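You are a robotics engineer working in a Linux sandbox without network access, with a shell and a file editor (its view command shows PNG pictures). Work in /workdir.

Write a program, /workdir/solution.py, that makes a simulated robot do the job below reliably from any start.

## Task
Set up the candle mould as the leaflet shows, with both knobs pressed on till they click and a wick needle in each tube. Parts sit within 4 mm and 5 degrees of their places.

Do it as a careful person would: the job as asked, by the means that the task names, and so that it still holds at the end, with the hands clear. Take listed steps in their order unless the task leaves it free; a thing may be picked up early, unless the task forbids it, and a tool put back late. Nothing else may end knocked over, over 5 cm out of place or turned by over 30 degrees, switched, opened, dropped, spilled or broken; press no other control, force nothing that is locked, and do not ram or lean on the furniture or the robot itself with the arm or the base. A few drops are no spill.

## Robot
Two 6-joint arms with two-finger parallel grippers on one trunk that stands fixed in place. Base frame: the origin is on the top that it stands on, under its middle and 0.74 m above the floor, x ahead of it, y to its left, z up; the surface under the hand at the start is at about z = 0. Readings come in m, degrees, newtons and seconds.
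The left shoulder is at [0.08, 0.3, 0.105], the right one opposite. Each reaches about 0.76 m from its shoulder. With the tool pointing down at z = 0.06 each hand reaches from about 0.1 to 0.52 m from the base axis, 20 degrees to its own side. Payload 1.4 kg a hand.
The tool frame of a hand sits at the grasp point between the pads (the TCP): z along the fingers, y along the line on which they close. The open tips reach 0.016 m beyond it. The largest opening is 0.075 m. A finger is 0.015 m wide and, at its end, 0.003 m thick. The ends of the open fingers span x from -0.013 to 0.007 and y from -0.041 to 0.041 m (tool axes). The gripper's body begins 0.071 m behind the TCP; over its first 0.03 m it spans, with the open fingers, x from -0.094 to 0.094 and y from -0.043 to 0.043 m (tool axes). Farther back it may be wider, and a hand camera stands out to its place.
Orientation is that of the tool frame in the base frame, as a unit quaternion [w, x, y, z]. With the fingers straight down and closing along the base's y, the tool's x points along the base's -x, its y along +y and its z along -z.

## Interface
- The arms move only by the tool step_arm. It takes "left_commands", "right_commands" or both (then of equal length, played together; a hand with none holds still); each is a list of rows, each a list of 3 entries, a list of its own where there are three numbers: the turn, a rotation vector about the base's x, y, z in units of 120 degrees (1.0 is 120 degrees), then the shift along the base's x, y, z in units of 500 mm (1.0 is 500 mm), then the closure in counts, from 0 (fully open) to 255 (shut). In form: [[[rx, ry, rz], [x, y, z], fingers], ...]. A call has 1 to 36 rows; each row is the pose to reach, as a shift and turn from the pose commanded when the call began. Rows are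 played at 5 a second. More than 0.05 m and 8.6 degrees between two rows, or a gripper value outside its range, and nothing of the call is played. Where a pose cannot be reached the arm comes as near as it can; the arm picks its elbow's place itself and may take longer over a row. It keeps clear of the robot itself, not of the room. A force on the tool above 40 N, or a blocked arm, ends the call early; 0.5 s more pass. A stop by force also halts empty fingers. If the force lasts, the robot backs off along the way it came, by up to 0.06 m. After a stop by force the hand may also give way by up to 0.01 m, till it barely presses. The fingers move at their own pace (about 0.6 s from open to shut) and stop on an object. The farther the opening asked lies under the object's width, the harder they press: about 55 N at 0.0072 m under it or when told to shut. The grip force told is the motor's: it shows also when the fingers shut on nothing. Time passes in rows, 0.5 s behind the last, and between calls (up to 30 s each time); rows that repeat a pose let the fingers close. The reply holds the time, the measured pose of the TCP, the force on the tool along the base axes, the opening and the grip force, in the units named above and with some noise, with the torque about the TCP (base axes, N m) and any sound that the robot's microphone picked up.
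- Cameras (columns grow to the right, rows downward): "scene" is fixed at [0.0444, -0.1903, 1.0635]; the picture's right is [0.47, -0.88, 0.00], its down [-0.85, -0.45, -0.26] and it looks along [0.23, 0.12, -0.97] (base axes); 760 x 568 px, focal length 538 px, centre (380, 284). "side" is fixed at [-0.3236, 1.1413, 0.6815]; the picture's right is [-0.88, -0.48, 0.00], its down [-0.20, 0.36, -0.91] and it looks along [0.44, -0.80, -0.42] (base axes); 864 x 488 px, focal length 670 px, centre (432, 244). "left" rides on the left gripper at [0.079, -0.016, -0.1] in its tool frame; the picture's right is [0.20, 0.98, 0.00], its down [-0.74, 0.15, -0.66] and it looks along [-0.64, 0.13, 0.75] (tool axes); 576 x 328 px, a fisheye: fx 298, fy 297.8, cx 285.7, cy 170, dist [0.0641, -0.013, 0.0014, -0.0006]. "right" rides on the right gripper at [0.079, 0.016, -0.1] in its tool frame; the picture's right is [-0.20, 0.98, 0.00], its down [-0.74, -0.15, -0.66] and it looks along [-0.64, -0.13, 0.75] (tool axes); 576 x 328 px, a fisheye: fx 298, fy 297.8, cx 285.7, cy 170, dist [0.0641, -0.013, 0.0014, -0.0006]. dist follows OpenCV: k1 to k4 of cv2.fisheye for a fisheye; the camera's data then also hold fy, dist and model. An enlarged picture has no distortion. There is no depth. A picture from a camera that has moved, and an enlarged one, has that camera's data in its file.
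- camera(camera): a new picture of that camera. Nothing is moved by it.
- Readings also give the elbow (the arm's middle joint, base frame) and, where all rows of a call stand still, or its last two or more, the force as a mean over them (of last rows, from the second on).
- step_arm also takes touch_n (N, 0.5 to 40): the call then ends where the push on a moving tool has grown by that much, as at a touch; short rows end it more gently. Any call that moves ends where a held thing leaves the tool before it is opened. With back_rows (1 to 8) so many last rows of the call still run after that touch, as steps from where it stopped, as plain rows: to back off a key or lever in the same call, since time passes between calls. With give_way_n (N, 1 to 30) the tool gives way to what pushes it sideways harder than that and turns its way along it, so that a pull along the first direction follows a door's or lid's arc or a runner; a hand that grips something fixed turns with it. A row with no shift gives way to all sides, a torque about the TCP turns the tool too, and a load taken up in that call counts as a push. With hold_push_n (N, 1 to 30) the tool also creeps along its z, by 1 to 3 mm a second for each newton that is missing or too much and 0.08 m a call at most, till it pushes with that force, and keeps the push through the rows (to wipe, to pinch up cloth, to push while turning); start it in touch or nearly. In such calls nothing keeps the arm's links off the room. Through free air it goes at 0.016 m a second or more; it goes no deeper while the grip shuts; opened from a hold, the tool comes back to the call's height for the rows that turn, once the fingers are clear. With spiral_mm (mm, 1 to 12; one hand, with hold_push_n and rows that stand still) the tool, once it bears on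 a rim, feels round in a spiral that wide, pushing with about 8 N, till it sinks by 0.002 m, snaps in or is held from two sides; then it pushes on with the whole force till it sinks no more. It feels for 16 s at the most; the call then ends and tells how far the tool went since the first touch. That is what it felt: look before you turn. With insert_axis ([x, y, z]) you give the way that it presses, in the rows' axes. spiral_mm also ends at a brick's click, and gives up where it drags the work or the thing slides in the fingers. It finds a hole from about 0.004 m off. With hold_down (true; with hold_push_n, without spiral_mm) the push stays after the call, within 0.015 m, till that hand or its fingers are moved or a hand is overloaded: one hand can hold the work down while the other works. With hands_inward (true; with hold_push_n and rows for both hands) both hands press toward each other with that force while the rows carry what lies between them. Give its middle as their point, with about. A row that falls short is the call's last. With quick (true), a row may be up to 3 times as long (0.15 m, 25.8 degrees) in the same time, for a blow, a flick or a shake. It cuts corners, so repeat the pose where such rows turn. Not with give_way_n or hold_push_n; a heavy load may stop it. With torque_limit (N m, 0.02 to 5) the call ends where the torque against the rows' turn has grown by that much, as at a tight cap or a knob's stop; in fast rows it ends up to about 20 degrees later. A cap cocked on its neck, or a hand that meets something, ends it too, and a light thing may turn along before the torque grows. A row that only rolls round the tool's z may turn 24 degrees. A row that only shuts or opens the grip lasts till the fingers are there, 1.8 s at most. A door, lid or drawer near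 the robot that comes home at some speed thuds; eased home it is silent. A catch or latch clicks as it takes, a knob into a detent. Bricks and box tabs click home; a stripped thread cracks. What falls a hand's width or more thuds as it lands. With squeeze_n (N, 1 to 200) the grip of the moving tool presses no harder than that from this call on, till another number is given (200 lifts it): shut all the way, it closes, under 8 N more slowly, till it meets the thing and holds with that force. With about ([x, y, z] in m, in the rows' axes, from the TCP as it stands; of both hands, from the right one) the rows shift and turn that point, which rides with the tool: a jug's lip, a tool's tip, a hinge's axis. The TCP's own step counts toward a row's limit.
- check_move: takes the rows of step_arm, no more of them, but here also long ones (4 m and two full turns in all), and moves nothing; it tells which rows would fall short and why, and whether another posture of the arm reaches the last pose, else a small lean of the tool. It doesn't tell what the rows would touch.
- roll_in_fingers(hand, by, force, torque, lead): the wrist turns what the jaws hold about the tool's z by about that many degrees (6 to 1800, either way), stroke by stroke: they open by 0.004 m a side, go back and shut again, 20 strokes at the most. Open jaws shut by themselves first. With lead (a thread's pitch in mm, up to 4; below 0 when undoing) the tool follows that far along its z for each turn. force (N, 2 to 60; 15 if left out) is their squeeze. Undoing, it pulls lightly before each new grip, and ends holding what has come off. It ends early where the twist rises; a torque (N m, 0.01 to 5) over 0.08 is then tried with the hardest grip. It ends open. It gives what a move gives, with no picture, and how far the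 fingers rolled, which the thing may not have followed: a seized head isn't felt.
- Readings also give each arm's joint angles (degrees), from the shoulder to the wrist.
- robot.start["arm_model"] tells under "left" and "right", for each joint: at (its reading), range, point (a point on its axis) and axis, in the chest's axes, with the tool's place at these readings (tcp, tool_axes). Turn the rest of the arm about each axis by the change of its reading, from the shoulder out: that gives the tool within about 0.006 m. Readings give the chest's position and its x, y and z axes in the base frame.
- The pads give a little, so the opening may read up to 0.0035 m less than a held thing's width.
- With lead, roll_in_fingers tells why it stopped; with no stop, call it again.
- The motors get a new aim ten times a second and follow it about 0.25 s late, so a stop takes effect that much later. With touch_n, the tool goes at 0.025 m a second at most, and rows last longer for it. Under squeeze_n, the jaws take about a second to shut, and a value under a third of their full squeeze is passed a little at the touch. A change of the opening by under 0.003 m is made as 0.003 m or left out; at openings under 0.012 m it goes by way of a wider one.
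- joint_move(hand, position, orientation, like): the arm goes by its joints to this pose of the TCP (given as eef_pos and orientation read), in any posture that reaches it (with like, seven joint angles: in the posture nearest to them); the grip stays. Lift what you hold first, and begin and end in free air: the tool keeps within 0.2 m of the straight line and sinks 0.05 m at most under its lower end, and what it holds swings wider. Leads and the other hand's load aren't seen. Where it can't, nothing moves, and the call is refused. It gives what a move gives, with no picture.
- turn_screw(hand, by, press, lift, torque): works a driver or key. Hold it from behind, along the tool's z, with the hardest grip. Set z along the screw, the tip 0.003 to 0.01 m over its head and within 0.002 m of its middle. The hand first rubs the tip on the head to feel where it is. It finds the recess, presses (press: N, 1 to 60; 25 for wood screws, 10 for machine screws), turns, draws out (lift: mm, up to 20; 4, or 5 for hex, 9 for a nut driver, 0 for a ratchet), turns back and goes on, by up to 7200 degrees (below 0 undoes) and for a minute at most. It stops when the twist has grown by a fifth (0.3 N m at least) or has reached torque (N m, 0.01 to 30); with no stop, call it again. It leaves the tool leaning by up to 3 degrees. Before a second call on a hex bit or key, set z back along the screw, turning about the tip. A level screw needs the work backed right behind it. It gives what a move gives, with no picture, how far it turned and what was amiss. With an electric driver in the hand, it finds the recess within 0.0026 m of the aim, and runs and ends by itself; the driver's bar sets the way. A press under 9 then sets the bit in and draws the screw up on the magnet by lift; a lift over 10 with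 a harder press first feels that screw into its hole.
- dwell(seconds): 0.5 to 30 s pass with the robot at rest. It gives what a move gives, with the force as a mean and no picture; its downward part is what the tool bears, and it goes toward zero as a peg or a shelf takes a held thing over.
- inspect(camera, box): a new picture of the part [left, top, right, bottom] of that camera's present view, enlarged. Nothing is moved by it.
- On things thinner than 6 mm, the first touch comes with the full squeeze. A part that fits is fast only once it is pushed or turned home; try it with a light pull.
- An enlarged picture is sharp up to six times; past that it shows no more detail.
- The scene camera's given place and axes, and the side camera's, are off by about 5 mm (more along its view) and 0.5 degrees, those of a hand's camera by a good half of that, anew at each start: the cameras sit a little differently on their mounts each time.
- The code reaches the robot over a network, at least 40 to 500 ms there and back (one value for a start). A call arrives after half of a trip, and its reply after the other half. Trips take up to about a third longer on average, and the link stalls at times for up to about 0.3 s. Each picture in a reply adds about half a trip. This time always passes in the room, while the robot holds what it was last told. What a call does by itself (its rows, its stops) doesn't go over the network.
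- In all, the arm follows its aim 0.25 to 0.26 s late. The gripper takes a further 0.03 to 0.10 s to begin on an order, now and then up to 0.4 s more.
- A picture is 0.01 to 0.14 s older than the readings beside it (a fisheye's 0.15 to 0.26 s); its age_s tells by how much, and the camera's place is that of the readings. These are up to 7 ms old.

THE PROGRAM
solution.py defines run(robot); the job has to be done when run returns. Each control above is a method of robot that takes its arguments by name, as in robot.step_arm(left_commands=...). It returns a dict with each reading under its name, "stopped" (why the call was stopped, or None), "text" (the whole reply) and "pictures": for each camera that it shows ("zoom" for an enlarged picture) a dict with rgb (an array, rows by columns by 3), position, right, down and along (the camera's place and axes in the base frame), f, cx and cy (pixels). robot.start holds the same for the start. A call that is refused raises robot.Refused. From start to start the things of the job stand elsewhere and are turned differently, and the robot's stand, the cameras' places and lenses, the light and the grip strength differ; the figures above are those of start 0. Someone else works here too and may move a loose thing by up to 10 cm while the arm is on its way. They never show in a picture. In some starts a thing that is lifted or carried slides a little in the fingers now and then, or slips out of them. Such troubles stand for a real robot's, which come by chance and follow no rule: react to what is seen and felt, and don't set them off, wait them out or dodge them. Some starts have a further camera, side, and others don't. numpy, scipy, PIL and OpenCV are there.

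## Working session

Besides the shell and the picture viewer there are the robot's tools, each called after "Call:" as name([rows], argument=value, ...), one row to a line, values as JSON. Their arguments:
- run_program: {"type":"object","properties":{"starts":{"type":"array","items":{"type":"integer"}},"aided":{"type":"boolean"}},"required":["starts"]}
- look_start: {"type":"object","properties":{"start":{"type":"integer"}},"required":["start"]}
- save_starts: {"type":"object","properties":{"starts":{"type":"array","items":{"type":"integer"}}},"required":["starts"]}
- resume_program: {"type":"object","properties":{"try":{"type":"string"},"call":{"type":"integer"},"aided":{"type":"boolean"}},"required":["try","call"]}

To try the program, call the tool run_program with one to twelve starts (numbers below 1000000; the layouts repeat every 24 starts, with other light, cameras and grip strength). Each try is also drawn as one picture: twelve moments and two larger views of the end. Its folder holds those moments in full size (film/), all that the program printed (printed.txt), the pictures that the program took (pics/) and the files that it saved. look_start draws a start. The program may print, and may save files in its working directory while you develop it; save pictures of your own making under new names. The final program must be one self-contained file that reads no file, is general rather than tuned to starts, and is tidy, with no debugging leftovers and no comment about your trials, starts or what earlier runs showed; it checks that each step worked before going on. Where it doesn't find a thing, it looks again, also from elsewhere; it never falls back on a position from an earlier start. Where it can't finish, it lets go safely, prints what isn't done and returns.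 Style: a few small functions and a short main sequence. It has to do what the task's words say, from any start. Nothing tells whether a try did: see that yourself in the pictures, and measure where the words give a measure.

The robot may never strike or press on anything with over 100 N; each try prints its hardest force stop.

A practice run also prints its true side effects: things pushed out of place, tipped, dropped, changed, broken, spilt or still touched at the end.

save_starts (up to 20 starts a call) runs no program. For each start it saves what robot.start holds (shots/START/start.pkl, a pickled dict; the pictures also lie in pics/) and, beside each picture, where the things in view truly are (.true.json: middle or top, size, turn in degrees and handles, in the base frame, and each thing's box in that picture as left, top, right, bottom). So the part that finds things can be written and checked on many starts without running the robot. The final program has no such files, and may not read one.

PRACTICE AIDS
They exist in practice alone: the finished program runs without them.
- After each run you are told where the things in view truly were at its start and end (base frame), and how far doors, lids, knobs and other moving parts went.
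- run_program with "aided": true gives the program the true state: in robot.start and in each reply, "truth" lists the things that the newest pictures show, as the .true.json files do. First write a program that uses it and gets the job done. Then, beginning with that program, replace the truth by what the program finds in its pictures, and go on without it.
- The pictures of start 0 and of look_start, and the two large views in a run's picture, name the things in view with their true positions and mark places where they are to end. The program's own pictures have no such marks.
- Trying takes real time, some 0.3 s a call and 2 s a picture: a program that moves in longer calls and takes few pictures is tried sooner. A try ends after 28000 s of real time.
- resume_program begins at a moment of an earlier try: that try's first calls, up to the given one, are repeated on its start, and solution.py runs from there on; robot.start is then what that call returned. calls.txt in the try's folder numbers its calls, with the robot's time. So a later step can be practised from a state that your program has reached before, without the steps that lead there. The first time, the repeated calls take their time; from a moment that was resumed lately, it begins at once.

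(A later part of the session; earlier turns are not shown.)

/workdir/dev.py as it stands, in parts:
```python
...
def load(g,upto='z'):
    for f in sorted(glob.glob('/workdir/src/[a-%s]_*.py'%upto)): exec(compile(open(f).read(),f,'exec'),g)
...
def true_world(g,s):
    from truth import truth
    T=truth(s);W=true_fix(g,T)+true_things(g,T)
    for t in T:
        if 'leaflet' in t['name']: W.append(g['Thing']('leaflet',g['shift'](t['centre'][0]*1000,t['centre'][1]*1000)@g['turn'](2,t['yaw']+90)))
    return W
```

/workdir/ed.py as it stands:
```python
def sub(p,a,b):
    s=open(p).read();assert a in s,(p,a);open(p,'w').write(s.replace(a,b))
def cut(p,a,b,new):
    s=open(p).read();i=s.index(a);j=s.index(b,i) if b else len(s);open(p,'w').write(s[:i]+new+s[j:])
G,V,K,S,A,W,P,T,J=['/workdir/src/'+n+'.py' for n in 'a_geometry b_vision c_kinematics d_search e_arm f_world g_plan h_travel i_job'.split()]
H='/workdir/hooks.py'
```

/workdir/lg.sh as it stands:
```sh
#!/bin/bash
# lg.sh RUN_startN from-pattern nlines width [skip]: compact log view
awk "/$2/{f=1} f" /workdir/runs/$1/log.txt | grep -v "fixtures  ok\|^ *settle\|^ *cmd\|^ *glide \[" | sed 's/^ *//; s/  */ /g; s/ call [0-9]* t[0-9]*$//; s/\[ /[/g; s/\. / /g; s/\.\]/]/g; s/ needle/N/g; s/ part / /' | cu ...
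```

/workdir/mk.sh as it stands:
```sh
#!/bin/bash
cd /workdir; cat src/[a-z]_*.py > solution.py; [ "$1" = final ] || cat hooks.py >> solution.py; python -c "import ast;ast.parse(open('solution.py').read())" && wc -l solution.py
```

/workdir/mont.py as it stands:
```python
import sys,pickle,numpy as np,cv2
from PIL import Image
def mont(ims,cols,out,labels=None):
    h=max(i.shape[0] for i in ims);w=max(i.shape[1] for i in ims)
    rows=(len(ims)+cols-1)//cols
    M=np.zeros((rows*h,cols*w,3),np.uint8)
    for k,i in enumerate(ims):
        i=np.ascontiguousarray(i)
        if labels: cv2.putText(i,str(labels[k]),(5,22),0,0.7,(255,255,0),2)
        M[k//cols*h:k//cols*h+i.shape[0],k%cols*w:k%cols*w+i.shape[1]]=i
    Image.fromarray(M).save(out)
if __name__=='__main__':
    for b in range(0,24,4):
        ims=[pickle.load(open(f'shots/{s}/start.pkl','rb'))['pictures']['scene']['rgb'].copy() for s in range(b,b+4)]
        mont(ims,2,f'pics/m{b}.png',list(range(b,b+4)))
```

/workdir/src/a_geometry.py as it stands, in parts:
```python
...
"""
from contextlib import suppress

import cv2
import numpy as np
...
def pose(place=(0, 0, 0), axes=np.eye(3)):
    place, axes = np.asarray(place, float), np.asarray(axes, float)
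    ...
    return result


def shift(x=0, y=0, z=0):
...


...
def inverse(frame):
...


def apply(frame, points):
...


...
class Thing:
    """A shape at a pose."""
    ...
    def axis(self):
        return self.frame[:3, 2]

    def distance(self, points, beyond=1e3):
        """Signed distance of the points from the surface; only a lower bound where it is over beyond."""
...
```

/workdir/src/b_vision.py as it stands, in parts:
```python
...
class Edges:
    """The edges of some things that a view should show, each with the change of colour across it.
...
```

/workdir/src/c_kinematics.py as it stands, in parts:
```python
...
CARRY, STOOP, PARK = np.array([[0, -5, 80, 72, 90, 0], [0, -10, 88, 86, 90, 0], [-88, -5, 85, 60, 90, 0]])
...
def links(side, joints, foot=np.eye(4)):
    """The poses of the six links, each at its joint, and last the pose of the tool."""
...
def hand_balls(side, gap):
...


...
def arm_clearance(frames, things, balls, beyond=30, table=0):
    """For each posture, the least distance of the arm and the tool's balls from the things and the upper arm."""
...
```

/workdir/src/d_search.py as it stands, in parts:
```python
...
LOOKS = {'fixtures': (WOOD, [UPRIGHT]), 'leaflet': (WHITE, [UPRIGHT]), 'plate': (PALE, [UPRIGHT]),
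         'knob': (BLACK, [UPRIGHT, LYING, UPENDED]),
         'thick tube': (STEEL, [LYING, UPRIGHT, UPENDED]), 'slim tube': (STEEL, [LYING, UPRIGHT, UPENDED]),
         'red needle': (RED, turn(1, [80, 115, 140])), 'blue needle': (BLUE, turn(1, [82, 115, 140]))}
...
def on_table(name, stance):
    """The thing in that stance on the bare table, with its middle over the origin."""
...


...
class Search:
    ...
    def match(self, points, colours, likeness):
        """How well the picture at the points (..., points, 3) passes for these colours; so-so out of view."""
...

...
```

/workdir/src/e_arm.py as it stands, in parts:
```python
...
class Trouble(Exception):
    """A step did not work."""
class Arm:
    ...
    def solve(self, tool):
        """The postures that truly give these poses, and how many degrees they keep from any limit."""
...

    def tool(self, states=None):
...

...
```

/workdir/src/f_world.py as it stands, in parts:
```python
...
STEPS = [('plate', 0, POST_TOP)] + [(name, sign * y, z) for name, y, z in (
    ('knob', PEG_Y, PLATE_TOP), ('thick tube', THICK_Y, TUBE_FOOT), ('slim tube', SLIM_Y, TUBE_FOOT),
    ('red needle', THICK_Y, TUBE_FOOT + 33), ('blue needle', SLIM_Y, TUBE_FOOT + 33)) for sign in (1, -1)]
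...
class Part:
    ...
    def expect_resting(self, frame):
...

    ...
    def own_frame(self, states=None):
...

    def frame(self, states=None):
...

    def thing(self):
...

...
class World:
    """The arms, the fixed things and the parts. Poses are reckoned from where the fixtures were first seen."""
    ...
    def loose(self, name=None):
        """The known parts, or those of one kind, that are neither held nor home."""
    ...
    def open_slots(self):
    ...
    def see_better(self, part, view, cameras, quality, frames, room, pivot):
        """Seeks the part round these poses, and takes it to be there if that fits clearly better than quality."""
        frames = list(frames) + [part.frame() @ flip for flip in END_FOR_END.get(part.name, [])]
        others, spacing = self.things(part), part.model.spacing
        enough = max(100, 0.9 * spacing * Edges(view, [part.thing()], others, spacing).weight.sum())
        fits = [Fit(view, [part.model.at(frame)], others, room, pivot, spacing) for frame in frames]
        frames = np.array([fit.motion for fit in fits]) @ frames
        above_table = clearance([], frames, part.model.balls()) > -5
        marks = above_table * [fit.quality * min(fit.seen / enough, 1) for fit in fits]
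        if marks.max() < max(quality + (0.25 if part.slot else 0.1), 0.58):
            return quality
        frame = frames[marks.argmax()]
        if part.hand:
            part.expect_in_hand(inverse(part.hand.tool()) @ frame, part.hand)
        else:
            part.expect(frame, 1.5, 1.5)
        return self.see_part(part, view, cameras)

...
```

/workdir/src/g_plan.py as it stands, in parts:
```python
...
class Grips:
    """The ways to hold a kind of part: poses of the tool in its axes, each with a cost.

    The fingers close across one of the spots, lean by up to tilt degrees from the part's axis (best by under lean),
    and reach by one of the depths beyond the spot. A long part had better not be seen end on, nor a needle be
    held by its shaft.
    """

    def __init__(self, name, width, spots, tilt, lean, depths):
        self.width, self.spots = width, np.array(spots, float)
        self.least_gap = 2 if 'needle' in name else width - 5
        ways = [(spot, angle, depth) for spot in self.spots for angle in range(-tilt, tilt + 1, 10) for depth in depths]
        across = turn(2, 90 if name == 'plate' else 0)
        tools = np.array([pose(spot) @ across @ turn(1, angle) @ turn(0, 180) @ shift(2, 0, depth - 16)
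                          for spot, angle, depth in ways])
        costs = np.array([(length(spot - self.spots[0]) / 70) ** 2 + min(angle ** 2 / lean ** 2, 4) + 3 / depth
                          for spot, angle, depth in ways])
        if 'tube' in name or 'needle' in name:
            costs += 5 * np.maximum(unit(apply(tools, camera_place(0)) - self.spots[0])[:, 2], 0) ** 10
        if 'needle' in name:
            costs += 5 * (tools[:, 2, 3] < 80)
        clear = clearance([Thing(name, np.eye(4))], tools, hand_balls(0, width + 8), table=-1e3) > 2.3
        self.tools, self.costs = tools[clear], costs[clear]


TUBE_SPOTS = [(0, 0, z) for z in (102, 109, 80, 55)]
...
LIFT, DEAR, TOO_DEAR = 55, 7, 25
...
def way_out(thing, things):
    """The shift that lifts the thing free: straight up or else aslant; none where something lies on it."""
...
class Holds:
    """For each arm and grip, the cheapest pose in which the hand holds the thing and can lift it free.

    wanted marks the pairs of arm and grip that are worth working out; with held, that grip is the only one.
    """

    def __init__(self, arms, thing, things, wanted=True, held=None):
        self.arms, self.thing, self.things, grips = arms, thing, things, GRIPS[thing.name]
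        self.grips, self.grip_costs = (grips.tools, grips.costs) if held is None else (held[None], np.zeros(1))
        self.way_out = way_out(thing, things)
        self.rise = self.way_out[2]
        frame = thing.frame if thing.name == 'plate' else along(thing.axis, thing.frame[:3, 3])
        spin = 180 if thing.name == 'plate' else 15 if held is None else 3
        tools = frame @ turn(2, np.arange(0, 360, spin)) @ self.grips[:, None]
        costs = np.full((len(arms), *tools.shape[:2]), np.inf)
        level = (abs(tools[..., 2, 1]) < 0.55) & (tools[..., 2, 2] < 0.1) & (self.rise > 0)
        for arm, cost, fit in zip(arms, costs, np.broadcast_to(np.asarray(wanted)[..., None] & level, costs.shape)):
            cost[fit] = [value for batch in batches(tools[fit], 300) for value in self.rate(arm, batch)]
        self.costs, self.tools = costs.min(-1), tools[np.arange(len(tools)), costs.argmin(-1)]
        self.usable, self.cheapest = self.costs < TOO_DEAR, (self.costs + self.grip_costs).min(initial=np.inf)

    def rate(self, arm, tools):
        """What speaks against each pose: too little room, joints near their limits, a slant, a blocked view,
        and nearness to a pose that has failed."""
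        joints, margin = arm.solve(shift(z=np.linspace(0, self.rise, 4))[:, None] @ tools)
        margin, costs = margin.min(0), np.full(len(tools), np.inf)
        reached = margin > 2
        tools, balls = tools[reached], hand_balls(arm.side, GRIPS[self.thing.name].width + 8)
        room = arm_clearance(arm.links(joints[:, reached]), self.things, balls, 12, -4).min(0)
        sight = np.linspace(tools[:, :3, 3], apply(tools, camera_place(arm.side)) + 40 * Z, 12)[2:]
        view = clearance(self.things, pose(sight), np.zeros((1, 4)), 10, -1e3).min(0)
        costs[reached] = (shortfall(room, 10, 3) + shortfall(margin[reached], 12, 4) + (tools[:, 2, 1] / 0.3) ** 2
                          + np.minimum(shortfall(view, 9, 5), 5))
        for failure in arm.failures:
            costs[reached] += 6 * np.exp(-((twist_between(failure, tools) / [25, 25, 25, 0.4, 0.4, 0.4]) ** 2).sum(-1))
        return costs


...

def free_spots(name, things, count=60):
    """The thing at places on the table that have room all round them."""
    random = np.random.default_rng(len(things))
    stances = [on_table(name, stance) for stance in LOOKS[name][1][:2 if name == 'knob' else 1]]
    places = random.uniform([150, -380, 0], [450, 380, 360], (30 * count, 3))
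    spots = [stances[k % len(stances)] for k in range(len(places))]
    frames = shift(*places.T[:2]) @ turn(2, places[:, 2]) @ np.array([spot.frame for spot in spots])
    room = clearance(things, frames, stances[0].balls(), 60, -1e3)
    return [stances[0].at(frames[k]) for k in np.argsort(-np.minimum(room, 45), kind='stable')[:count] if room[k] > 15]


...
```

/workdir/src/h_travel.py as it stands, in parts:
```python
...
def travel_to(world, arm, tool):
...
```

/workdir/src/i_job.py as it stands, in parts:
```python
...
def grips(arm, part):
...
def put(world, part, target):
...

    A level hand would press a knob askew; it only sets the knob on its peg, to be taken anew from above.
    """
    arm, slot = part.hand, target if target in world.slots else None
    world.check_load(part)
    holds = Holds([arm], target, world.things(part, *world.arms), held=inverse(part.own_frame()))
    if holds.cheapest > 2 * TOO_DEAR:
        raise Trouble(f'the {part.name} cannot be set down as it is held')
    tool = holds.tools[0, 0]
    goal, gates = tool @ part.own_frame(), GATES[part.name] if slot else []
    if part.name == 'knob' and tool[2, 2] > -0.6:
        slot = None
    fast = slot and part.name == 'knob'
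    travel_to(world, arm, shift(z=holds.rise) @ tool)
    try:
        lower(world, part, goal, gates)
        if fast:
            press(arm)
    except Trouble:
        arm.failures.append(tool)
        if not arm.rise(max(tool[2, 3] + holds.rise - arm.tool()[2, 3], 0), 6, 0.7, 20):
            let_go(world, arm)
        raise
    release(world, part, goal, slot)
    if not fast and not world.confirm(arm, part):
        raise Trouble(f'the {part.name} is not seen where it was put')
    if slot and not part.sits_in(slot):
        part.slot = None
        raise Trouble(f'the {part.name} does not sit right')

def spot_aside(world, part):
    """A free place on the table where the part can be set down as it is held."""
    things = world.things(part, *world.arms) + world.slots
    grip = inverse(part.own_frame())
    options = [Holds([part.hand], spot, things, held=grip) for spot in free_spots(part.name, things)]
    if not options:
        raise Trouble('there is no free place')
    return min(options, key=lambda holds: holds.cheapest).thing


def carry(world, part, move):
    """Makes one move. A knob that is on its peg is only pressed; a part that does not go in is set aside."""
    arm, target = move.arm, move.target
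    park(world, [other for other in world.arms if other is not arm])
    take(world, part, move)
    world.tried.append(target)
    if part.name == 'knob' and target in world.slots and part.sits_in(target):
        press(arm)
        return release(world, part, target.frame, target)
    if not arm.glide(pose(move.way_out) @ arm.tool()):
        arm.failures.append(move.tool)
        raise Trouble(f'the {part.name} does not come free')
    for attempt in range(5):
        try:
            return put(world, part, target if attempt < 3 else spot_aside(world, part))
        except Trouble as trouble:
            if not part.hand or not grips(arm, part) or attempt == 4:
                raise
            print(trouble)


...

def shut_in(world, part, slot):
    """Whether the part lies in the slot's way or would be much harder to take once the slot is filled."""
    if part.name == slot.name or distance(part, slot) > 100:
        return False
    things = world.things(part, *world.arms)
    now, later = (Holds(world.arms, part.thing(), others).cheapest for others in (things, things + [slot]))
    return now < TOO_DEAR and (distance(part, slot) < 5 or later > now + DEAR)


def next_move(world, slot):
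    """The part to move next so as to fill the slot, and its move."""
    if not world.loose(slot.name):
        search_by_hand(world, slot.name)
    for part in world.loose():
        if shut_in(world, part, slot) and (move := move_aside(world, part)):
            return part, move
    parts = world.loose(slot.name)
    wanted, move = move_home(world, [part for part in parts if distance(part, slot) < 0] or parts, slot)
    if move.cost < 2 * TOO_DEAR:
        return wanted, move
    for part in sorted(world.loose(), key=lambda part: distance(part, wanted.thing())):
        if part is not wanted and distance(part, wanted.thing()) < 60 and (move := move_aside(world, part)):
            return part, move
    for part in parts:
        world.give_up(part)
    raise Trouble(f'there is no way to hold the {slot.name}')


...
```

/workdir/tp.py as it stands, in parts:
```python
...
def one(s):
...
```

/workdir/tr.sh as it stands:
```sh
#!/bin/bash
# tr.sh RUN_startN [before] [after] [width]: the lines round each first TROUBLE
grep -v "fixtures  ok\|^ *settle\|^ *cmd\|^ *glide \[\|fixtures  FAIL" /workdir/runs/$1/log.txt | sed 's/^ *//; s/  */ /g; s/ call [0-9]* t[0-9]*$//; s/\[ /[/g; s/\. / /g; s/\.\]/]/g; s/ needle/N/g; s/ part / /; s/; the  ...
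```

```bash
cd /workdir && cat > t_jumps.py <<'E'
import glob,re,collections,numpy as np
for f in sorted(glob.glob('runs/0[2-9]*/log.txt')):
    run=f.split('/')[1]
    if int(run[:3])<26: continue
    L=[re.sub(' +',' ',l.strip()) for l in open(f)]
    held=False;prev=None
    for l in L:
        if l.startswith('> put'): held=True
        if l.startswith('> release') or l.startswith('> let_go') or l.startswith('> take'): held=False
        m=re.match(r'v(\d+) part (.*?) (ok|FAIL) q(\S+) len(\d+).*err \[(.*?)\]',l)
        if m:
            e=np.linalg.norm([float(x) for x in m[6].split()])
            if prev and prev[0]==m[1] and held: print(run,m[1],m[2],'q',prev[1],'->',m[4],'len',prev[2],'->',m[5],'err %.1f -> %.1f'%(prev[3],e))
            prev=(m[1],m[4],m[5],e)
E
python t_jumps.py
```

```text
026_start30 29 knob q 0.59 -> 0.91 len 89 -> 117 err 11.4 -> 0.6
026_start33 71 red needle q 0.28 -> 0.86 len 301 -> 336 err 2.0 -> 1.3
026_start38 49 thick tube q 0.56 -> 0.94 len 260 -> 225 err 19.0 -> 2.6
026_start38 76 slim tube q 0.70 -> 0.91 len 269 -> 277 err 6.5 -> 1.3
027_start58 50 thick tube q 0.49 -> 0.62 len 285 -> 290 err 2.9 -> 11.7
027_start58 51 thick tube q 0.49 -> 0.85 len 288 -> 276 err 9.2 -> 0.7
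027_start61 38 knob q 0.51 -> 0.74 len 236 -> 233 err 1.7 -> 2.2
027_start61 81 slim tube q 0.60 -> 0.77 len 358 -> 375 err 10.1 -> 0.2
028_start72 35 thick tube q 0.71 -> 0.93 len 216 -> 214 err 0.5 -> 1.8
028_start80 77 red needle q 0.58 -> 0.73 len 139 -> 158 err 3.2 -> 2.6
028_start81 85 red needle q 0.44 -> 0.81 len 461 -> 401 err 17.1 -> 0.5
030_start82 110 red needle q 0.51 -> 0.64 len 150 -> 131 err 0.9 -> 2.8
030_start84 47 thick tube q 0.82 -> 0.93 len 265 -> 282 err 1.6 -> 1.7
036_start100 58 slim tube q 0.50 -> 0.78 len 347 -> 375 err 23.6 -> 1.6
036_start102 39 thick tube q 0.28 -> 0.90 len 233 -> 351 err 47.1 -> 1.5
036_start109 62 slim tube q 0.70 -> 0.76 len 340 -> 346 err 0.9 -> 2.3
042_start1047 68 red needle q 0.43 -> 0.70 len 137 -> 135 err 2.8 -> 13.0
042_start1047 72 red needle q 0.44 -> 0.73 len 127 -> 105 err 21.5 -> 5.9
042_start1095 59 slim tube q 0.45 -> 0.86 len 354 -> 378 err 21.9 -> 1.4
042_start1095 76 red needle q 0.62 -> 0.79 len 119 -> 147 err 3.4 -> 9.8
042_start1095 80 red needle q 0.60 -> 0.74 len 114 -> 121 err 19.1 -> 8.4
042_start1095 83 red needle q 0.49 -> 0.61 len 148 -> 145 err 9.2 -> 8.4
042_start1119 69 red needle q 0.70 -> 0.81 len 117 -> 129 err 2.7 -> 5.8
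042_start1119 70 red needle q 0.49 -> 0.67 len 125 -> 124 err 4.8 -> 3.3
042_start1119 73 red needle q 0.59 -> 0.74 len 119 -> 130 err 2.1 -> 3.6
```

```bash
cd /workdir && ./tr.sh 042_start1024 9 6 200 | tail -50; echo ======; ./tr.sh 042_start1048 9 16 200 | tail -40
```

```text
> detour
= move(left cost 4.7 lean 100 at [11.5 0 50.9])to[-135 241 16]
> carry thick tube[-114 205 16] move(left cost 4.7 lean 100 at [11.5 0 50.9])to[-135 241 16]
> take thick tube[-114 205 16] move(left cost 4.7 lean 100 at [11.5 0 50.9])to[-135 241 16]
v37 thick tube ok q0.95 len350 moved [0.2 -0.2 0.7] [0.3 -0.6 -0.2] err [0.2 1 0.3] true [-114 204 16] yaw 118.0 tilt 90
v38 thick tube ok q0.93 len345 moved [-0.2 -0 0.1] [0 -0.1 -0 ] err [-0 1 0.4] true [-114 204 16] yaw 118.0 tilt 90
> put thick tube[-114 206 72] to[-135 241 16]
v39 thick tube ok q0.71 len232 moved [0.8 -0.1 -0.1] [-0.1 0.2 0.4] err [-0 0.4 1 ] true [-113 205 71] yaw 118.0 tilt 90
!! call 315 step_arm stopped in row 7 (left hand): the held thing left the tool
TROUBLE the left arm stopped in row 7 (left hand): the held thing left the tool
> let_go left
** new place thick mould tube [208 369 16] tilt 90 nearest old 27
glide held [0 0 40] off [12.5 -2.9 -8.6] [-0.6 -2.8 0.2] F [0.6 0.9 0.9] gap 12.0 lead 3.5 call 321
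> let_go right
> look_round
> survey
--
> take redN[54 -60 25] move(right cost 5.1 lean 80 at [11.2 0 100.9])to[0 24 97]
v64 redN ok q0.66 len425 moved [0.1 0.3 -1 ] [-0.4 -1 -0.4] err [-2.4 -0.7 5.4] true [57 -59 19] yaw 71.0 tilt 95
v65 redN ok q0.67 len449 moved [0.3 -0.1 -1.6] [-0.4 -0.9 -0.1] err [-2.3 -0.8 3.8] true [57 -59 19] yaw 71.0 tilt 95
v66 redN ok q0.72 len462 moved [0.5 0.4 -2 ] [-0.4 -1.2 -0.1] err [-1.8 -0.4 1.7] true [57 -59 19] yaw 71.0 tilt 95
v67 redN ok q0.71 len463 moved [0.4 0.8 -1.3] [-0.2 -0.5 0.1] err [-1.4 0.4 0.5] true [57 -59 19] yaw 71.0 tilt 95
v68 redN ok q0.74 len469 moved [0.8 0.6 -2.1] [-0.3 -0.9 -0.4] err [-0.6 1 -1.7] true [57 -59 19] yaw 71.0 tilt 95
v69 redN ok q0.76 len461 moved [0.2 -0.2 -0.1] [0 0.1 0 ] err [-0.4 0.8 -1.8] true [57 -59 19] yaw 71.0 tilt 95
glide held [1 -0.8 -22.3] off [-0.7 0.3 6.5] [0.1 0.1 -0.2] F [2.1 0.2 -0.3] gap 39.5 lead 0.3 call 555
glide held [55 0 44] off [-10.7 -1.1 -10.6] [-0.5 0.3 -0 ] F [-3.9 -1.8 -1.8] gap 14.1 lead 2.3 call 561
TROUBLE the redN does not come free
> let_go left
> let_go right
** new place candle mould leaflet [616 195 133] tilt 0 nearest old 2
glide held [0 0 -60.4] off [1.6 1.6 34.1] [1.4 -0.1 0.4] F [-1.4 0.1 0.6] gap 14.1 lead 2.3 call 570
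** new place red wickN [425 44 11] tilt 80 nearest old 11
glide held [0 0 40] off [-0.8 -0.5 -6 ] [-0.2 0.1 0 ] F [-4.4 -1.4 -1.3] gap 26.0 lead 0.8 call 576
> look_round
> survey
> move_home to[0 24 97]
> carry redN[103 -55 26] move(right cost 5.2 lean 90 at [8 0 99])to[0 24 97]
> take redN[103 -55 26] move(right cost 5.2 lean 90 at [8 0 99])to[0 24 97]
v71 redN FAIL q0.37 len489 moved [0 0 0] [0 0 0] err [7.4 0.6 15.4] true [96 -56 11] yaw 76.0 tilt 80
> glance right
v72 redN ok q0.64 len464 moved [0.3 0 -0.5] [-0.1 -0.4 -0 ] err [-1.2 0.7 -0.6] true [96 -56 11] yaw 76.0 tilt 80
TROUBLE the redN is not where it was
> let_go left
> let_go right
> look_round
> survey
> move_home to[0 24 97]
> carry redN[95 -55 10] move(left cost 6.3 lean 90 at [11 0 99])to[0 24 97]
======
= True z 120.3
> release slim tube[-1 -67 69] to[0 -69 69]
v67 slim tube ok q0.73 len217 moved [-0.2 -0.9 0.1] [-1.7 -0.3 -0 ] err [-0.2 -1.9 0.2] true [0 -68 69] yaw 116.0 tilt 1
> move_home to[0 24 97]
> carry redN[56 -59 20] move(right cost 5.2 lean 70 at [13.4 0 103.7])to[0 24 97]
> take redN[56 -59 20] move(right cost 5.2 lean 70 at [13.4 0 103.7])to[0 24 97]
v68 redN ok q0.59 len418 moved [-1.6 1.9 -1.3] [-0.5 -1.3 -0.3] err [-2.8 1.9 -0.7] true [57 -59 19] yaw 71.0 tilt 95
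v69 redN ok q0.55 len473 moved [0.1 0 -0.2] [0 0.1 0 ] err [-2.7 1.9 -0.8] true [57 -59 19] yaw 71.0 tilt 95
glide held [55 0 44] off [-27.4 1.2 -20.9] [0.1 -0.2 0.3] F [-4.6 -1.5 0.9] gap 14.3 lead 1.1 call 579
TROUBLE the redN does not come free
> let_go left
> let_go right
glide held [0 0 -51.3] off [-0.4 -0.9 28.5] [0.5 0.9 -0.3] F [-0.8 -0.5 -0.5] gap 14.3 lead 1.1 call 586
** new place red wickN [411 40 18] tilt 93 nearest old 3
glide held [0 0 40] off [-0.8 -0.6 -32.3] [-0.3 0.7 -0.1] F [-2.2 -0.5 -0.5] gap 26.2 lead 0.8 call 589
> look_round
> survey
> move_home to[0 24 97]
> carry redN[82 -56 19] move(right cost 6.8 lean 90 at [11 0 99])to[0 24 97]
> take redN[82 -56 19] move(right cost 6.8 lean 90 at [11 0 99])to[0 24 97]
v71 redN ok q0.83 len494 moved [-0.4 -3 -1.1] [-0.1 -0.4 1.5] err [-0.7 0.7 0.4] true [82 -60 18] yaw 72.0 tilt 93
v72 redN ok q0.83 len478 moved [0.1 -0.1 -0.3] [-0.2 -0.3 -0 ] err [-0.6 0.6 0.1] true [82 -60 18] yaw 72.0 tilt 93
> put redN[80 -60 77] to[0 24 97]
v73 redN ok q0.82 len389 moved [0.8 0.4 1.9] [0.5 2.2 -1.4] err [-0.5 0.7 -0.4] true [82 -60 80] yaw 71.0 tilt 96
> lower redN[-1 26 198]
v74 redN ok q0.83 len475 moved [-2.6 0.8 -0.5] [0.7 2.5 -0 ] err [-0.2 1.3 1 ] true [-2 25 196] yaw 112.0 tilt 0
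```

```bash
cd /workdir && cat contacts.py; cat tp.py; grep -n "does not come free" -B6 runs/042_start1048/log.txt | cut -c1-200; ls runs/042_start1048/film
```

```text
import sys,glob,re
for f in sorted(sum([glob.glob('runs/%s*/log.txt'%a) for a in sys.argv[1:]],[])):
    L=open(f).read().split('\n'); cur=''; last=''; out=[]
    for i,l in enumerate(L):
        if l.startswith('> '): cur=re.sub(r'\s+',' ',l[2:]).split('move(')[0].split(' call')[0]
        if l.strip().startswith('> '): last=l.split()[1]
        if 'new place' in l:
            name=l.split('new place ')[1].split(' [')[0]; kind={'rack plate':'plate','black knob':'knob','thick mould tube':'thick tube','slim mould tube':'slim tube','red wick needle':'red needle','blue wick needle':'blue needle'}.get(name,name)
            if kind not in cur: out.append('%d %s: %s moved %s during %s'%(i+1,last,kind,l.split('old ')[1],cur))
    if out: print(f[5:-8]); print('\n'.join('   '+o for o in out[:8]), '...%d'%len(out) if len(out)>8 else '')
"""plans the whole job on the true layouts"""
from dev import *;load(globals())
START=pickle.load(open('/workdir/shots/0/start.pkl','rb'))
class R: start=START
def one(s):
    W=true_world(globals(),s);w=World(R);o=W[0].frame;out='%2d'%s;t0=time.time()
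    w.origin=o;w.fixtures=W[:4];w.slots=[Thing(k,o@shift(0,y,z)) for k,y,z in STEPS];w.leaflet=[t for t in W if t.name=='leaflet']
    for a in w.arms: a.joints=PARK*1.
    for t in W:
        p=next((p for p in w.parts if p.name==t.name and not p.known),None)
        if p: p.expect_resting(t.frame)
    for n in range(22):
        if not w.open_slots(): break
        sl=w.open_slots()[0]
        if not w.loose(sl.name): out+=' %s?'%sl.name[:2];next(p for p in w.parts if p.name==sl.name and not p.known).slot=sl;continue
        try: p,m=next_move(w,sl)
        except Trouble as e: out+=' !!'+str(e);break
        home=m.target in w.slots
        out+=' %s%s%.0f'%(p.name[:2],':' if home else '>',m.cost)+('%s%+.0f'%(m.arm.name[0],np.degrees(np.arctan2(-m.grip[:2,2].sum(),-m.grip[2,2]))) if m.cost>4 else '')+('S' if 'needle' in p.name and m.grip[2,3]<80 else '')
        p.expect_resting(m.target.frame);p.slot=m.target if home else None
    return out+' t%.0f'%(time.time()-t0)
if __name__=='__main__':
    from multiprocessing import Pool
    print({k:len(g.tools) for k,g in GRIPS.items()})
    for o in Pool(2).imap(one,[int(a) for a in sys.argv[1:]] or range(24)): print(o,flush=True)
368-    v69 part red needle ok q0.55 len473 moved [ 0.1  0.  -0.2] [0.  0.1 0. ] err [-2.7  1.9 -0.8] true [ 57. -59.  19.] yaw 71.0 tilt 95
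369-    settle 1.9 -> 1.2 in 1
370-    glide [  0.4  -1.1 -20.8] off [-1.   1.7  2. ] [ 0.1 -0.4  0.3] F [3.7 0.4 1. ] gap 39.4 lead 0.7 call 574
371-    settle 2.2 -> 0.8 in 1
372-    cmd set_fingers lag [0.8 2.6 2.8] z 28.2 F [-0.3  0.3  0.1] gap 14.3 call 576
373-  glide held [55.  0. 44.] off [-27.4   1.2 -20.9] [ 0.1 -0.2  0.3] F [-4.6 -1.5  0.9] gap 14.3 lead 1.1 call 579
374:  TROUBLE the red needle does not come free
00_0s.png
01_52s.png
02_95s.png
03_134s.png
04_189s.png
05_246s.png
06_361s.png
07_455s.png
08_647s.png
09_813s.png
10_1064s.png
11_1143s.png
```

```bash
cd /workdir && python - <<'E'
from ed import *
# slanted way out counts in the rating
sub(P,"""        self.way_out = way_out(thing, things)
        self.rise = self.way_out[2]
""","""        self.way_out = way_out(thing, things)
""")
sub(P,"(tools[..., 2, 2] < 0.1) & (self.rise > 0)","(tools[..., 2, 2] < 0.1) & self.way_out.any()")
sub(P,"arm.solve(shift(z=np.linspace(0, self.rise, 4))[:, None] @ tools)","arm.solve(pose(np.linspace(0, self.way_out, 4))[:, None] @ tools)")
sub(J,"""    tool = holds.tools[0, 0]
""","""    tool, height = holds.tools[0, 0], holds.way_out[2]
""")
sub(J,"travel_to(world, arm, shift(z=holds.rise) @ tool)","travel_to(world, arm, shift(z=height) @ tool)")
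sub(J,"max(tool[2, 3] + holds.rise - arm.tool()[2, 3], 0)","max(tool[2, 3] + height - arm.tool()[2, 3], 0)")
# blind grips
sub(P,"""    held by its shaft.
""","""    held by its shaft. blind marks the grips in which the fingers hide a needle's shaft from the camera.
""")
sub(P,"""        self.tools, self.costs = tools[clear], costs[clear]
""","""        self.tools, self.costs = tools[clear], costs[clear]
        self.blind = (self.tools[:, 2, 0] > 0.1) & ('needle' in name)
""")
sub(P,"""        self.costs, self.tools = costs.min(-1), tools[np.arange(len(tools)), costs.argmin(-1)]
""","""        if held is None and thing.axis[2] > 0.9:
            costs[:, grips.blind] += 2 * DEAR
        self.costs, self.tools = costs.min(-1), tools[np.arange(len(tools)), costs.argmin(-1)]
""")
sub(P,"""    wanted marks the pairs of arm and grip that are worth working out; with held, that grip is the only one.
""","""    wanted marks the pairs of arm and grip that are worth working out; with held, that grip is the only one.
    An upright needle has to be aimed, so a blind grip is dear for it.
""")
sub(W,"""        enough = max(100, 0.9 * spacing * Edges(view, [part.thing()], others, spacing).weight.sum())
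""","""        least = 220 if 'needle' in part.name else 100
        enough = max(least, 0.9 * spacing * Edges(view, [part.thing()], others, spacing).weight.sum())
""")
sub(W,'''        """Seeks the part round these poses, and takes it to be there if that fits clearly better than quality."""
''','''        """Seeks the part round these poses, and takes it to be there if that fits clearly better than quality.

        Enough of its edges have to show: a needle's head alone does not tell how it slants.
        """
''')
# setting aside
cut(P,'def free_spots(','    places = random','''def free_spots(name, things, stances=(), count=60):
    """The thing, at rest or in one of the given stances, at places on the table that have room all round them."""
    random = np.random.default_rng(len(things))
    stances = [on_table(name, stance) for stance in stances or LOOKS[name][1][:2 if name == 'knob' else 1]]
''')
cut(J,'def spot_aside(','def carry(','''def spot_aside(world, part):
    """A free place on the table for the held part: at rest if the grip allows that, or else just as it hangs."""
    things, grip = world.things(part, *world.arms) + world.slots, inverse(part.own_frame())
    for stances in ([], [part.frame()]):
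        options = [Holds([part.hand], spot, things, held=grip) for spot in free_spots(part.name, things, stances)]
        if any(holds.usable.any() for holds in options):
            return min(options, key=lambda holds: holds.cheapest).thing
    raise Trouble('there is no free place')


''')
E
grep -n "\.rise\b" src/*.py | grep -v "arm.rise\|def rise"; ./mk.sh; nproc; cat tp_new2.txt; timeout 560 python tp.py 16 23 13 9 10 4 > tp_v8a.txt; cat tp_v8a.txt
```

```text
1970 solution.py
2
{'plate': 291, 'knob': 99, 'thick tube': 324, 'slim tube': 324, 'red needle': 136, 'blue needle': 156}
 0 pl:0 kn:0 kn:1 th:7l-70 th:11l+70 sl:0 sl:0 re:1 re:2 bl:1 bl:1 t58
 1 pl:2 kn:1 kn:2 th:1 th:2 sl:0 sl:0 re:2 re:5r-70 bl:1 bl:1 t64
 2 pl:1 kn:0 kn:1 th:3 th>5l+100 th:2 sl:0 sl:0 re:5r+80 re>5r-70 re:1 bl:1 bl:1 t62
 3 pl:0 kn:0 kn:1 th:1 th:6l+80 sl:0 sl:0 re:1 re>4 re:1 bl:1 bl:1 t59
 4 pl:1 kn:0 kn:1 th:1 th>4r+120 th:1 sl:0 sl:0 re:2 re:5l+90 bl:1 bl:1 t57
 5 pl:1 th>5l-90 kn:0 kn:2 th:1 th:1 sl:0 sl:0 re:2 re:4l-60 bl:1 bl:1 t78
 6 pl:2 kn:1 kn:0 th:7r+80 th:9l+90 sl:0 sl:1 re:1 re:3 bl:1 bl:1 t54
 7 pl:0 kn:1 kn:1 th:1 th:3 sl:0 sl:0 re:2 re:3 bl:1 bl:1 t49
 8 pl:2 kn:0 kn:2 th:1 th>4l-90 th:2 sl:1 sl:0 re:3 re>7r-70 re:2 bl:1 bl:1 t70
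 9 pl:2 kn:1 kn:0 th:3 th:5l+90 sl:0 sl:0 re:2 re>10r-80S re:2 bl:1 bl:1 t55
10 pl:2 kn:0 kn:1 th:1 th>5l-100 th:2 sl:1 sl:0 re:6r+80 !!there is no way to hold the red needle t61
11 pl:2 kn:0 kn:1 th:1 th>6r+120 th:2 sl:1 sl:0 re:3 re>10r-90S re:2 bl:1 bl:1 t51
12 pl:1 kn:0 kn:1 th:3 th>11l-100 th:1 sl:0 sl:0 re:3 re:5r+80 bl:1 bl:1 t58
13 pl:2 kn:1 kn:1 th:1 th:28l+80 sl:0 sl:0 re:2 re:6r+90 bl:1 bl:1 t48
14 pl:2 kn:0 kn:1 th:1 th:5l-70 sl:0 sl:0 re:1 re:3 bl:1 bl:1 t47
15 pl:3 kn:1 kn:1 th:1 th:1 sl:0 sl:0 re:2 re:5r-60 bl:1 bl:1 t50
16 pl:2 kn:1 kn:1 th:7l-60 th>5l+100 th:1 sl:0 sl:0 re:5r+80 re:7r+60 bl:1 bl:1 t69
17 pl:2 kn:0 kn:1 th:7l+80 th:9l+80 sl:0 sl:0 re:2 re:2 bl:1 bl:1 t60
18 pl:2 kn:0 kn:1 th:0 th:1 sl:0 sl:0 re:2 re:3 bl:1 bl:1 t67
19 pl:0 kn:1 kn:2 th:5l-60 th>7l-100 th:4 sl:1 sl:0 re:2 re:3 bl:1 bl:1 t65
20 pl:2 kn:1 kn:1 th:1 th:3 sl:0 sl:0 re:2 re:2 bl:1 bl:1 t55
21 pl:1 kn:0 kn:2 th:3 th>5l+120 th:1 sl:1 sl:0 re:2 re:2 bl:1 bl:1 t64
22 pl:2 kn:0 kn:1 th:1 th>9l+120 th:3 sl:1 sl:0 re:2 re>9r+100S re:2 bl:1 bl:1 t65
23 pl:2 kn:1 kn:1 th:2 th:5l+70 sl:1 sl:1 re:2 re>6r-70 re:2 bl:1 bl:1 t47
{'plate': 291, 'knob': 99, 'thick tube': 324, 'slim tube': 324, 'red needle': 136, 'blue needle': 156}
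16 pl:2 kn:1 kn:1 th:7l-60 th>5l+100 th:1 sl:0 sl:0 re:7l+90 re:19r+90 bl:1 bl:1 t77
23 pl:2 kn:1 kn:1 th:2 th:5l+70 sl:1 sl:1 re:2 re>6r-70 re:2 bl:1 bl:1 t52
13 pl:2 kn:1 kn:1 th:1 th:28l+80 sl:0 sl:0 re:2 re:6r+90 bl:1 bl:1 t58
 9 pl:2 kn:1 kn:0 th:3 th:5l+90 sl:0 sl:0 re:2 re>10r-80S re:2 bl:1 bl:1 t65
10 pl:2 kn:0 kn:1 th:1 th>5l-100 th:2 sl:1 sl:0 re:6r+80 !!there is no way to hold the red needle t71
 4 pl:1 kn:0 kn:1 th:1 th>4r+120 th:1 sl:0 sl:0 re:2 re:5l+90 bl:1 bl:1 t69
```

```bash
cd /workdir && cat > t_l16.py <<'E'
from dev import *;load(globals())
START=pickle.load(open('/workdir/shots/0/start.pkl','rb'))
class R: start=START
s=int(sys.argv[1])
W=true_world(globals(),s);w=World(R);o=W[0].frame
w.origin=o;w.fixtures=W[:4];w.slots=[Thing(k,o@shift(0,y,z)) for k,y,z in STEPS];w.leaflet=[t for t in W if t.name=='leaflet']
for a in w.arms: a.joints=PARK*1.
for t in W:
    p=next((p for p in w.parts if p.name==t.name and not p.known),None)
    if p: p.expect_resting(t.frame)
for sl in [None]+w.slots[:7]:
    if sl:
        p=w.loose(sl.name)[0];p.expect_resting(sl.frame);p.slot=sl
    if sl in (w.slots[1],w.slots[3],w.slots[5]): continue
    for p in w.loose('red needle'):
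        things=w.things(p,*w.arms);h=Holds(w.arms,p.thing(),things)
        c=h.costs+h.grip_costs;b=np.unravel_index(c.argmin(),c.shape);arm=w.arms[b[0]];tool=h.tools[b]
        j,m=arm.solve(pose(np.linspace(0,h.way_out,4))@tool);balls=hand_balls(arm.side,23)
        print(sl and sl.name,apply(inverse(o),p.thing().middle).round(),'tip',apply(inverse(o)@p.frame(),[0,0,0]).round(),'way',h.way_out.round(),'cost',c.min(1).round(1),'margin',m.round(),'room',arm_clearance(arm.links(j),things,balls,12,-4).round(),'leaf',arm_clearance(arm.links(j),w.leaflet,balls,30,-400).round())
E
python t_l16.py 16; for r in 042_start1024 042_start1048; do ./lg.sh $r "carry  red needle" 200 170 | grep "carry\|^glide\|new place\|TROUBLE" | head -30; echo; done
```

```text
None [45. 90. 20.] tip [ 17. 136.  25.] way [ 0.  0. 65.] cost [2.5 2.3] margin [12. 12. 12. 12.] room [ 9. 25. 27. 32.] leaf [36. 36. 36. 36.]
None [ 57. -59.  19.] tip [  6. -41.  24.] way [ 0.  0. 55.] cost [7.2 3. ] margin [24. 20. 15.  9.] room [11. 29. 31. 31.] leaf [32. 32. 32. 32.]
plate [45. 90. 20.] tip [ 17. 136.  25.] way [ 0.  0. 75.] cost [ 5.3 14.9] margin [21. 15. 10.  4.] room [10. 19. 26. 29.] leaf [42. 42. 42. 42.]
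plate [ 57. -59.  19.] tip [  6. -41.  24.] way [55.  0. 44.] cost [9.7 5. ] margin [49. 40. 30. 18.] room [ 8. 18. 15. 20.] leaf [36. 37. 38. 29.]
knob [45. 90. 20.] tip [ 17. 136.  25.] way [ 0.  0. 75.] cost [ 6.3 14.9] margin [20. 15.  9.  4.] room [10. 20. 27. 29.] leaf [42. 42. 42. 42.]
knob [ 57. -59.  19.] tip [  6. -41.  24.] way [55.  0. 44.] cost [ 9.7 11.4] margin [31. 25. 19. 10.] room [17. 21. 17. 12.] leaf [40. 35. 31. 46.]
thick tube [45. 90. 20.] tip [ 17. 136.  25.] way [ 0.  0. 75.] cost [ 6.5 19.2] margin [21. 15. 10.  4.] room [ 7.  8. 21. 29.] leaf [42. 42. 42. 42.]
thick tube [ 57. -59.  19.] tip [  6. -41.  24.] way [55.  0. 44.] cost [17.3 11.4] margin [49. 40. 30. 18.] room [ 3. 18. 15. 21.] leaf [36. 37. 39. 30.]
slim tube [45. 90. 20.] tip [ 17. 136.  25.] way [ 0.  0. 75.] cost [ 6.5 19.2] margin [21. 15. 10.  4.] room [ 7.  8. 21. 29.] leaf [42. 42. 42. 42.]
slim tube [ 57. -59.  19.] tip [  6. -41.  24.] way [55.  0. 44.] cost [17.3 13.9] margin [46. 40. 33. 21.] room [ 5. 21. 16. 19.] leaf [53. 34. 37. 32.]
> carry redN[54 -60 25] move(right cost 5.1 lean 80 at [11.2 0 100.9])to[0 24 97]
glide held [1 -0.8 -22.3] off [-0.7 0.3 6.5] [0.1 0.1 -0.2] F [2.1 0.2 -0.3] gap 39.5 lead 0.3 call 555
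glide held [55 0 44] off [-10.7 -1.1 -10.6] [-0.5 0.3 -0 ] F [-3.9 -1.8 -1.8] gap 14.1 lead 2.3 call 561
TROUBLE the redN does not come free
** new place candle mould leaflet [616 195 133] tilt 0 nearest old 2
glide held [0 0 -60.4] off [1.6 1.6 34.1] [1.4 -0.1 0.4] F [-1.4 0.1 0.6] gap 14.1 lead 2.3 call 570
** new place red wickN [425 44 11] tilt 80 nearest old 11
glide held [0 0 40] off [-0.8 -0.5 -6 ] [-0.2 0.1 0 ] F [-4.4 -1.4 -1.3] gap 26.0 lead 0.8 call 576
> carry redN[103 -55 26] move(right cost 5.2 lean 90 at [8 0 99])to[0 24 97]
TROUBLE the redN is not where it was
TROUBLE the redN is not where it was
> carry redN[95 -55 10] move(left cost 6.3 lean 90 at [11 0 99])to[0 24 97]
** new place red wickN [425 42 11] tilt 81 nearest old 2
glide held [0 0 -8.3] off [0.6 0.3 7.9] [-0.3 -0.2 -0 ] F [-1 0.1 -0.3] gap 14.1 lead 1.5 call 658
** new place red wickN [330 124 97] tilt 0 nearest old 2
> carry redN[48 90 15] move(right cost 3.5 lean 50 at [11.6 0 108.1])to[0 -24 97]
glide held [0 0 -9.3] off [-0.2 -1.4 7.9] [0.3 -0.5 -0.1] F [-0.3 -0.8 -1.3] gap 14.3 lead 0.8 call 721
> carry blueN[16 -231 62] move(left cost 1.4 lean 40 at [8.6 0 108.1])to[0 69 97]
** new place slim mould tube [331 168 69] tilt 1 nearest old 2
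glide held [0 0 -8.9] off [-0.7 -0.3 8.1] [-0.2 -0.4 -0 ] F [-1.7 0.9 -2.5] gap 14.1 lead 0.7 call 783
> carry blueN[15 -294 62] move(right cost 0.8 lean 30 at [7.2 0 109.5])to[0 -69 97]
** new place slim mould tube [331 32 69] tilt 2 nearest old 2
glide held [0 0 -8.7] off [-0.8 1.2 7 ] [0.2 -0.2 0.3] F [-0.9 -1.2 -0.6] gap 14.3 lead 0.5 call 847

> carry redN[56 -59 20] move(right cost 5.2 lean 70 at [13.4 0 103.7])to[0 24 97]
glide held [55 0 44] off [-27.4 1.2 -20.9] [0.1 -0.2 0.3] F [-4.6 -1.5 0.9] gap 14.3 lead 1.1 call 579
TROUBLE the redN does not come free
glide held [0 0 -51.3] off [-0.4 -0.9 28.5] [0.5 0.9 -0.3] F [-0.8 -0.5 -0.5] gap 14.3 lead 1.1 call 586
** new place red wickN [411 40 18] tilt 93 nearest old 3
glide held [0 0 40] off [-0.8 -0.6 -32.3] [-0.3 0.7 -0.1] F [-2.2 -0.5 -0.5] gap 26.2 lead 0.8 call 589
> carry redN[82 -56 19] move(right cost 6.8 lean 90 at [11 0 99])to[0 24 97]
glide held [0 0 -9.8] off [1.8 0.8 8.5] [1 -0.5 -0.1] F [0 0.5 0.1] gap 14.3 lead 1.5 call 644
> carry redN[48 90 15] move(right cost 3.7 lean 50 at [11.6 0 108.1])to[0 -24 97]
glide held [0 0 -11.4] off [1.1 -0.3 7.7] [0.6 -0.7 -0.2] F [-0.1 -0.6 -0.3] gap 14.3 lead 1.4 call 715
> carry blueN[20 -229 62] move(left cost 1.4 lean 30 at [7.2 0 109.5])to[-0 69 97]
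** new place slim mould tube [331 168 69] tilt 1 nearest old 3
glide held [0 0 -11.3] off [1.2 -0.2 6.9] [-0.4 -0.4 0.4] F [-0.2 0.4 -1.1] gap 14.1 lead 1.0 call 779
> carry blueN[16 -294 62] move(right cost 0.9 lean 30 at [7.2 0 109.5])to[0 -69 97]
** new place rack plate [331 101 81] tilt 0 nearest old 2
** new place slim mould tube [331 32 69] tilt 2 nearest old 2
** new place slim mould tube [330 30 69] tilt 0 nearest old 2
glide held [0 0 -10.3] off [0 -1.5 7 ] [0.2 -0.1 -0.2] F [-1.5 -1.4 -1.6] gap 14.4 lead 0.8 call 836
```

```bash
cd /workdir && python - <<'E'
from ed import *
cut(J,'def shut_in(','def next_move(','''def shut_in(world, part, slot):
    """Whether the part lies in the slot's way or would be much harder to take when its turn has come."""
    if part.name == slot.name or distance(part, slot) > 100:
        return False
    things = world.things(part, *world.arms)
    earlier = list(takewhile(lambda other: other.name != part.name, world.open_slots()))
    now, later = (Holds(world.arms, part.thing(), others).cheapest for others in (things, things + earlier))
    return now < TOO_DEAR and (distance(part, slot) < 5 or later > now + DEAR)


''')
sub(G,"from contextlib import suppress\n","from contextlib import suppress\nfrom itertools import takewhile\n")
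E
./mk.sh; (python tp.py > tp_v8b.txt 2>&1 &) ; sleep 570; cat tp_v8b.txt
```

```text
1972 solution.py
{'plate': 291, 'knob': 99, 'thick tube': 324, 'slim tube': 324, 'red needle': 136, 'blue needle': 156}
 0 pl:0 kn:0 kn:1 th:7l-70 th:11l+70 sl:0 sl:0 re:1 re:2 bl:1 bl:1 t71
 1 pl:2 kn:1 kn:2 th:1 th:2 sl:0 sl:0 re:2 re>6r-70 re:2 bl:1 bl:1 t82
 2 pl:1 kn:0 kn:1 th:3 th>5l+100 th:2 sl:0 sl:0 re:5r+80 re>5r-70 re:1 bl:1 bl:1 t77
 3 pl:0 kn:0 kn:1 th:1 th:6l+80 sl:0 sl:0 re:1 re>4 re:1 bl:1 bl:1 t74
 4 pl:1 kn:0 kn:1 th:1 th>4r+120 th:1 sl:0 sl:0 re:2 re:5l+90 bl:1 bl:1 t70
 5 th>6l-80 pl:1 kn:0 kn:2 th:1 th:3 sl:0 sl:0 re:2 re>5l-60 re:1 bl:1 bl:1 t102
 6 pl:2 kn:1 kn:0 th:7r+80 th:9l+90 sl:0 sl:1 re:1 re:3 bl:1 bl:1 t68
 7 pl:0 kn:1 kn:1 th:1 th:3 sl:0 sl:0 re:2 re:3 bl:1 bl:1 t64
 8 pl:2 kn:0 kn:2 th:1 th>4l-90 th:2 sl:1 sl:0 re:6l+80 re>7r-70 re:2 bl:1 bl:1 t91
 9 pl:2 kn:1 kn:0 th:3 th:5l+90 sl:0 sl:0 re:2 re>10r-80S re:2 bl:1 bl:1 t70
10 pl:2 kn:0 kn:1 th:1 th>5l-100 th:2 sl:1 sl:0 re:6r+80 !!there is no way to hold the red needle t76
11 pl:2 kn:0 kn:1 th:1 th>6r+120 th:2 sl:1 sl:0 re:4 re>10r-90S re:2 bl:1 bl:1 t67
12 pl:1 kn:0 kn:1 th:3 th>11l-100 th:1 sl:0 sl:0 re:3 re:5r+80 bl:1 bl:1 t78
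13 pl:2 kn:1 kn:1 th:1 th:28l+80 sl:0 sl:0 re:2 re:6r+90 bl:1 bl:1 t66
```

```bash
cd /workdir && sleep 330; cat tp_v8b.txt; pgrep -f tp.py
```

```text
{'plate': 291, 'knob': 99, 'thick tube': 324, 'slim tube': 324, 'red needle': 136, 'blue needle': 156}
 0 pl:0 kn:0 kn:1 th:7l-70 th:11l+70 sl:0 sl:0 re:1 re:2 bl:1 bl:1 t71
 1 pl:2 kn:1 kn:2 th:1 th:2 sl:0 sl:0 re:2 re>6r-70 re:2 bl:1 bl:1 t82
 2 pl:1 kn:0 kn:1 th:3 th>5l+100 th:2 sl:0 sl:0 re:5r+80 re>5r-70 re:1 bl:1 bl:1 t77
 3 pl:0 kn:0 kn:1 th:1 th:6l+80 sl:0 sl:0 re:1 re>4 re:1 bl:1 bl:1 t74
 4 pl:1 kn:0 kn:1 th:1 th>4r+120 th:1 sl:0 sl:0 re:2 re:5l+90 bl:1 bl:1 t70
 5 th>6l-80 pl:1 kn:0 kn:2 th:1 th:3 sl:0 sl:0 re:2 re>5l-60 re:1 bl:1 bl:1 t102
 6 pl:2 kn:1 kn:0 th:7r+80 th:9l+90 sl:0 sl:1 re:1 re:3 bl:1 bl:1 t68
 7 pl:0 kn:1 kn:1 th:1 th:3 sl:0 sl:0 re:2 re:3 bl:1 bl:1 t64
 8 pl:2 kn:0 kn:2 th:1 th>4l-90 th:2 sl:1 sl:0 re:6l+80 re>7r-70 re:2 bl:1 bl:1 t91
 9 pl:2 kn:1 kn:0 th:3 th:5l+90 sl:0 sl:0 re:2 re>10r-80S re:2 bl:1 bl:1 t70
10 pl:2 kn:0 kn:1 th:1 th>5l-100 th:2 sl:1 sl:0 re:6r+80 !!there is no way to hold the red needle t76
11 pl:2 kn:0 kn:1 th:1 th>6r+120 th:2 sl:1 sl:0 re:4 re>10r-90S re:2 bl:1 bl:1 t67
12 pl:1 kn:0 kn:1 th:3 th>11l-100 th:1 sl:0 sl:0 re:3 re:5r+80 bl:1 bl:1 t78
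13 pl:2 kn:1 kn:1 th:1 th:28l+80 sl:0 sl:0 re:2 re:6r+90 bl:1 bl:1 t66
14 pl:2 kn:0 kn:1 th:1 th:5l-70 sl:0 sl:0 re:1 re:3 bl:1 bl:1 t63
15 pl:3 kn:1 kn:1 th:1 th:1 sl:0 sl:0 re:2 re>5r-60 re:1 bl:1 bl:1 t68
16 re>4r+90 pl:2 kn:1 kn:1 th:7l-60 th>5l+100 th:1 sl:0 sl:0 re:2 re:7r+60 bl:1 bl:1 t87
17 pl:2 kn:0 kn:1 th:7l+80 th:9l+80 sl:0 sl:0 re:2 re:2 bl:1 bl:1 t76
18 pl:2 kn:0 kn:1 th:0 th:1 sl:0 sl:0 re:2 re:3 bl:1 bl:1 t84
19 pl:0 kn:1 kn:2 th:5l-60 th>7l-100 th:4 sl:1 sl:0 re:2 re:3 bl:1 bl:1 t82
20 pl:2 kn:1 kn:1 th:1 th:3 sl:0 sl:0 re:2 re:2 bl:1 bl:1 t65
21 pl:1 kn:0 kn:2 th:3 th>5l+120 th:1 sl:1 sl:0 re:2 re:2 bl:1 bl:1 t73
22 pl:2 kn:0 kn:1 th:1 th>9l+120 th:3 sl:1 sl:0 re:2 re>9r+100S re:2 bl:1 bl:1 t74
23 pl:2 kn:1 kn:1 th:2 th:5l+70 sl:1 sl:1 re:2 re>6r-70 re:2 bl:1 bl:1 t55
```

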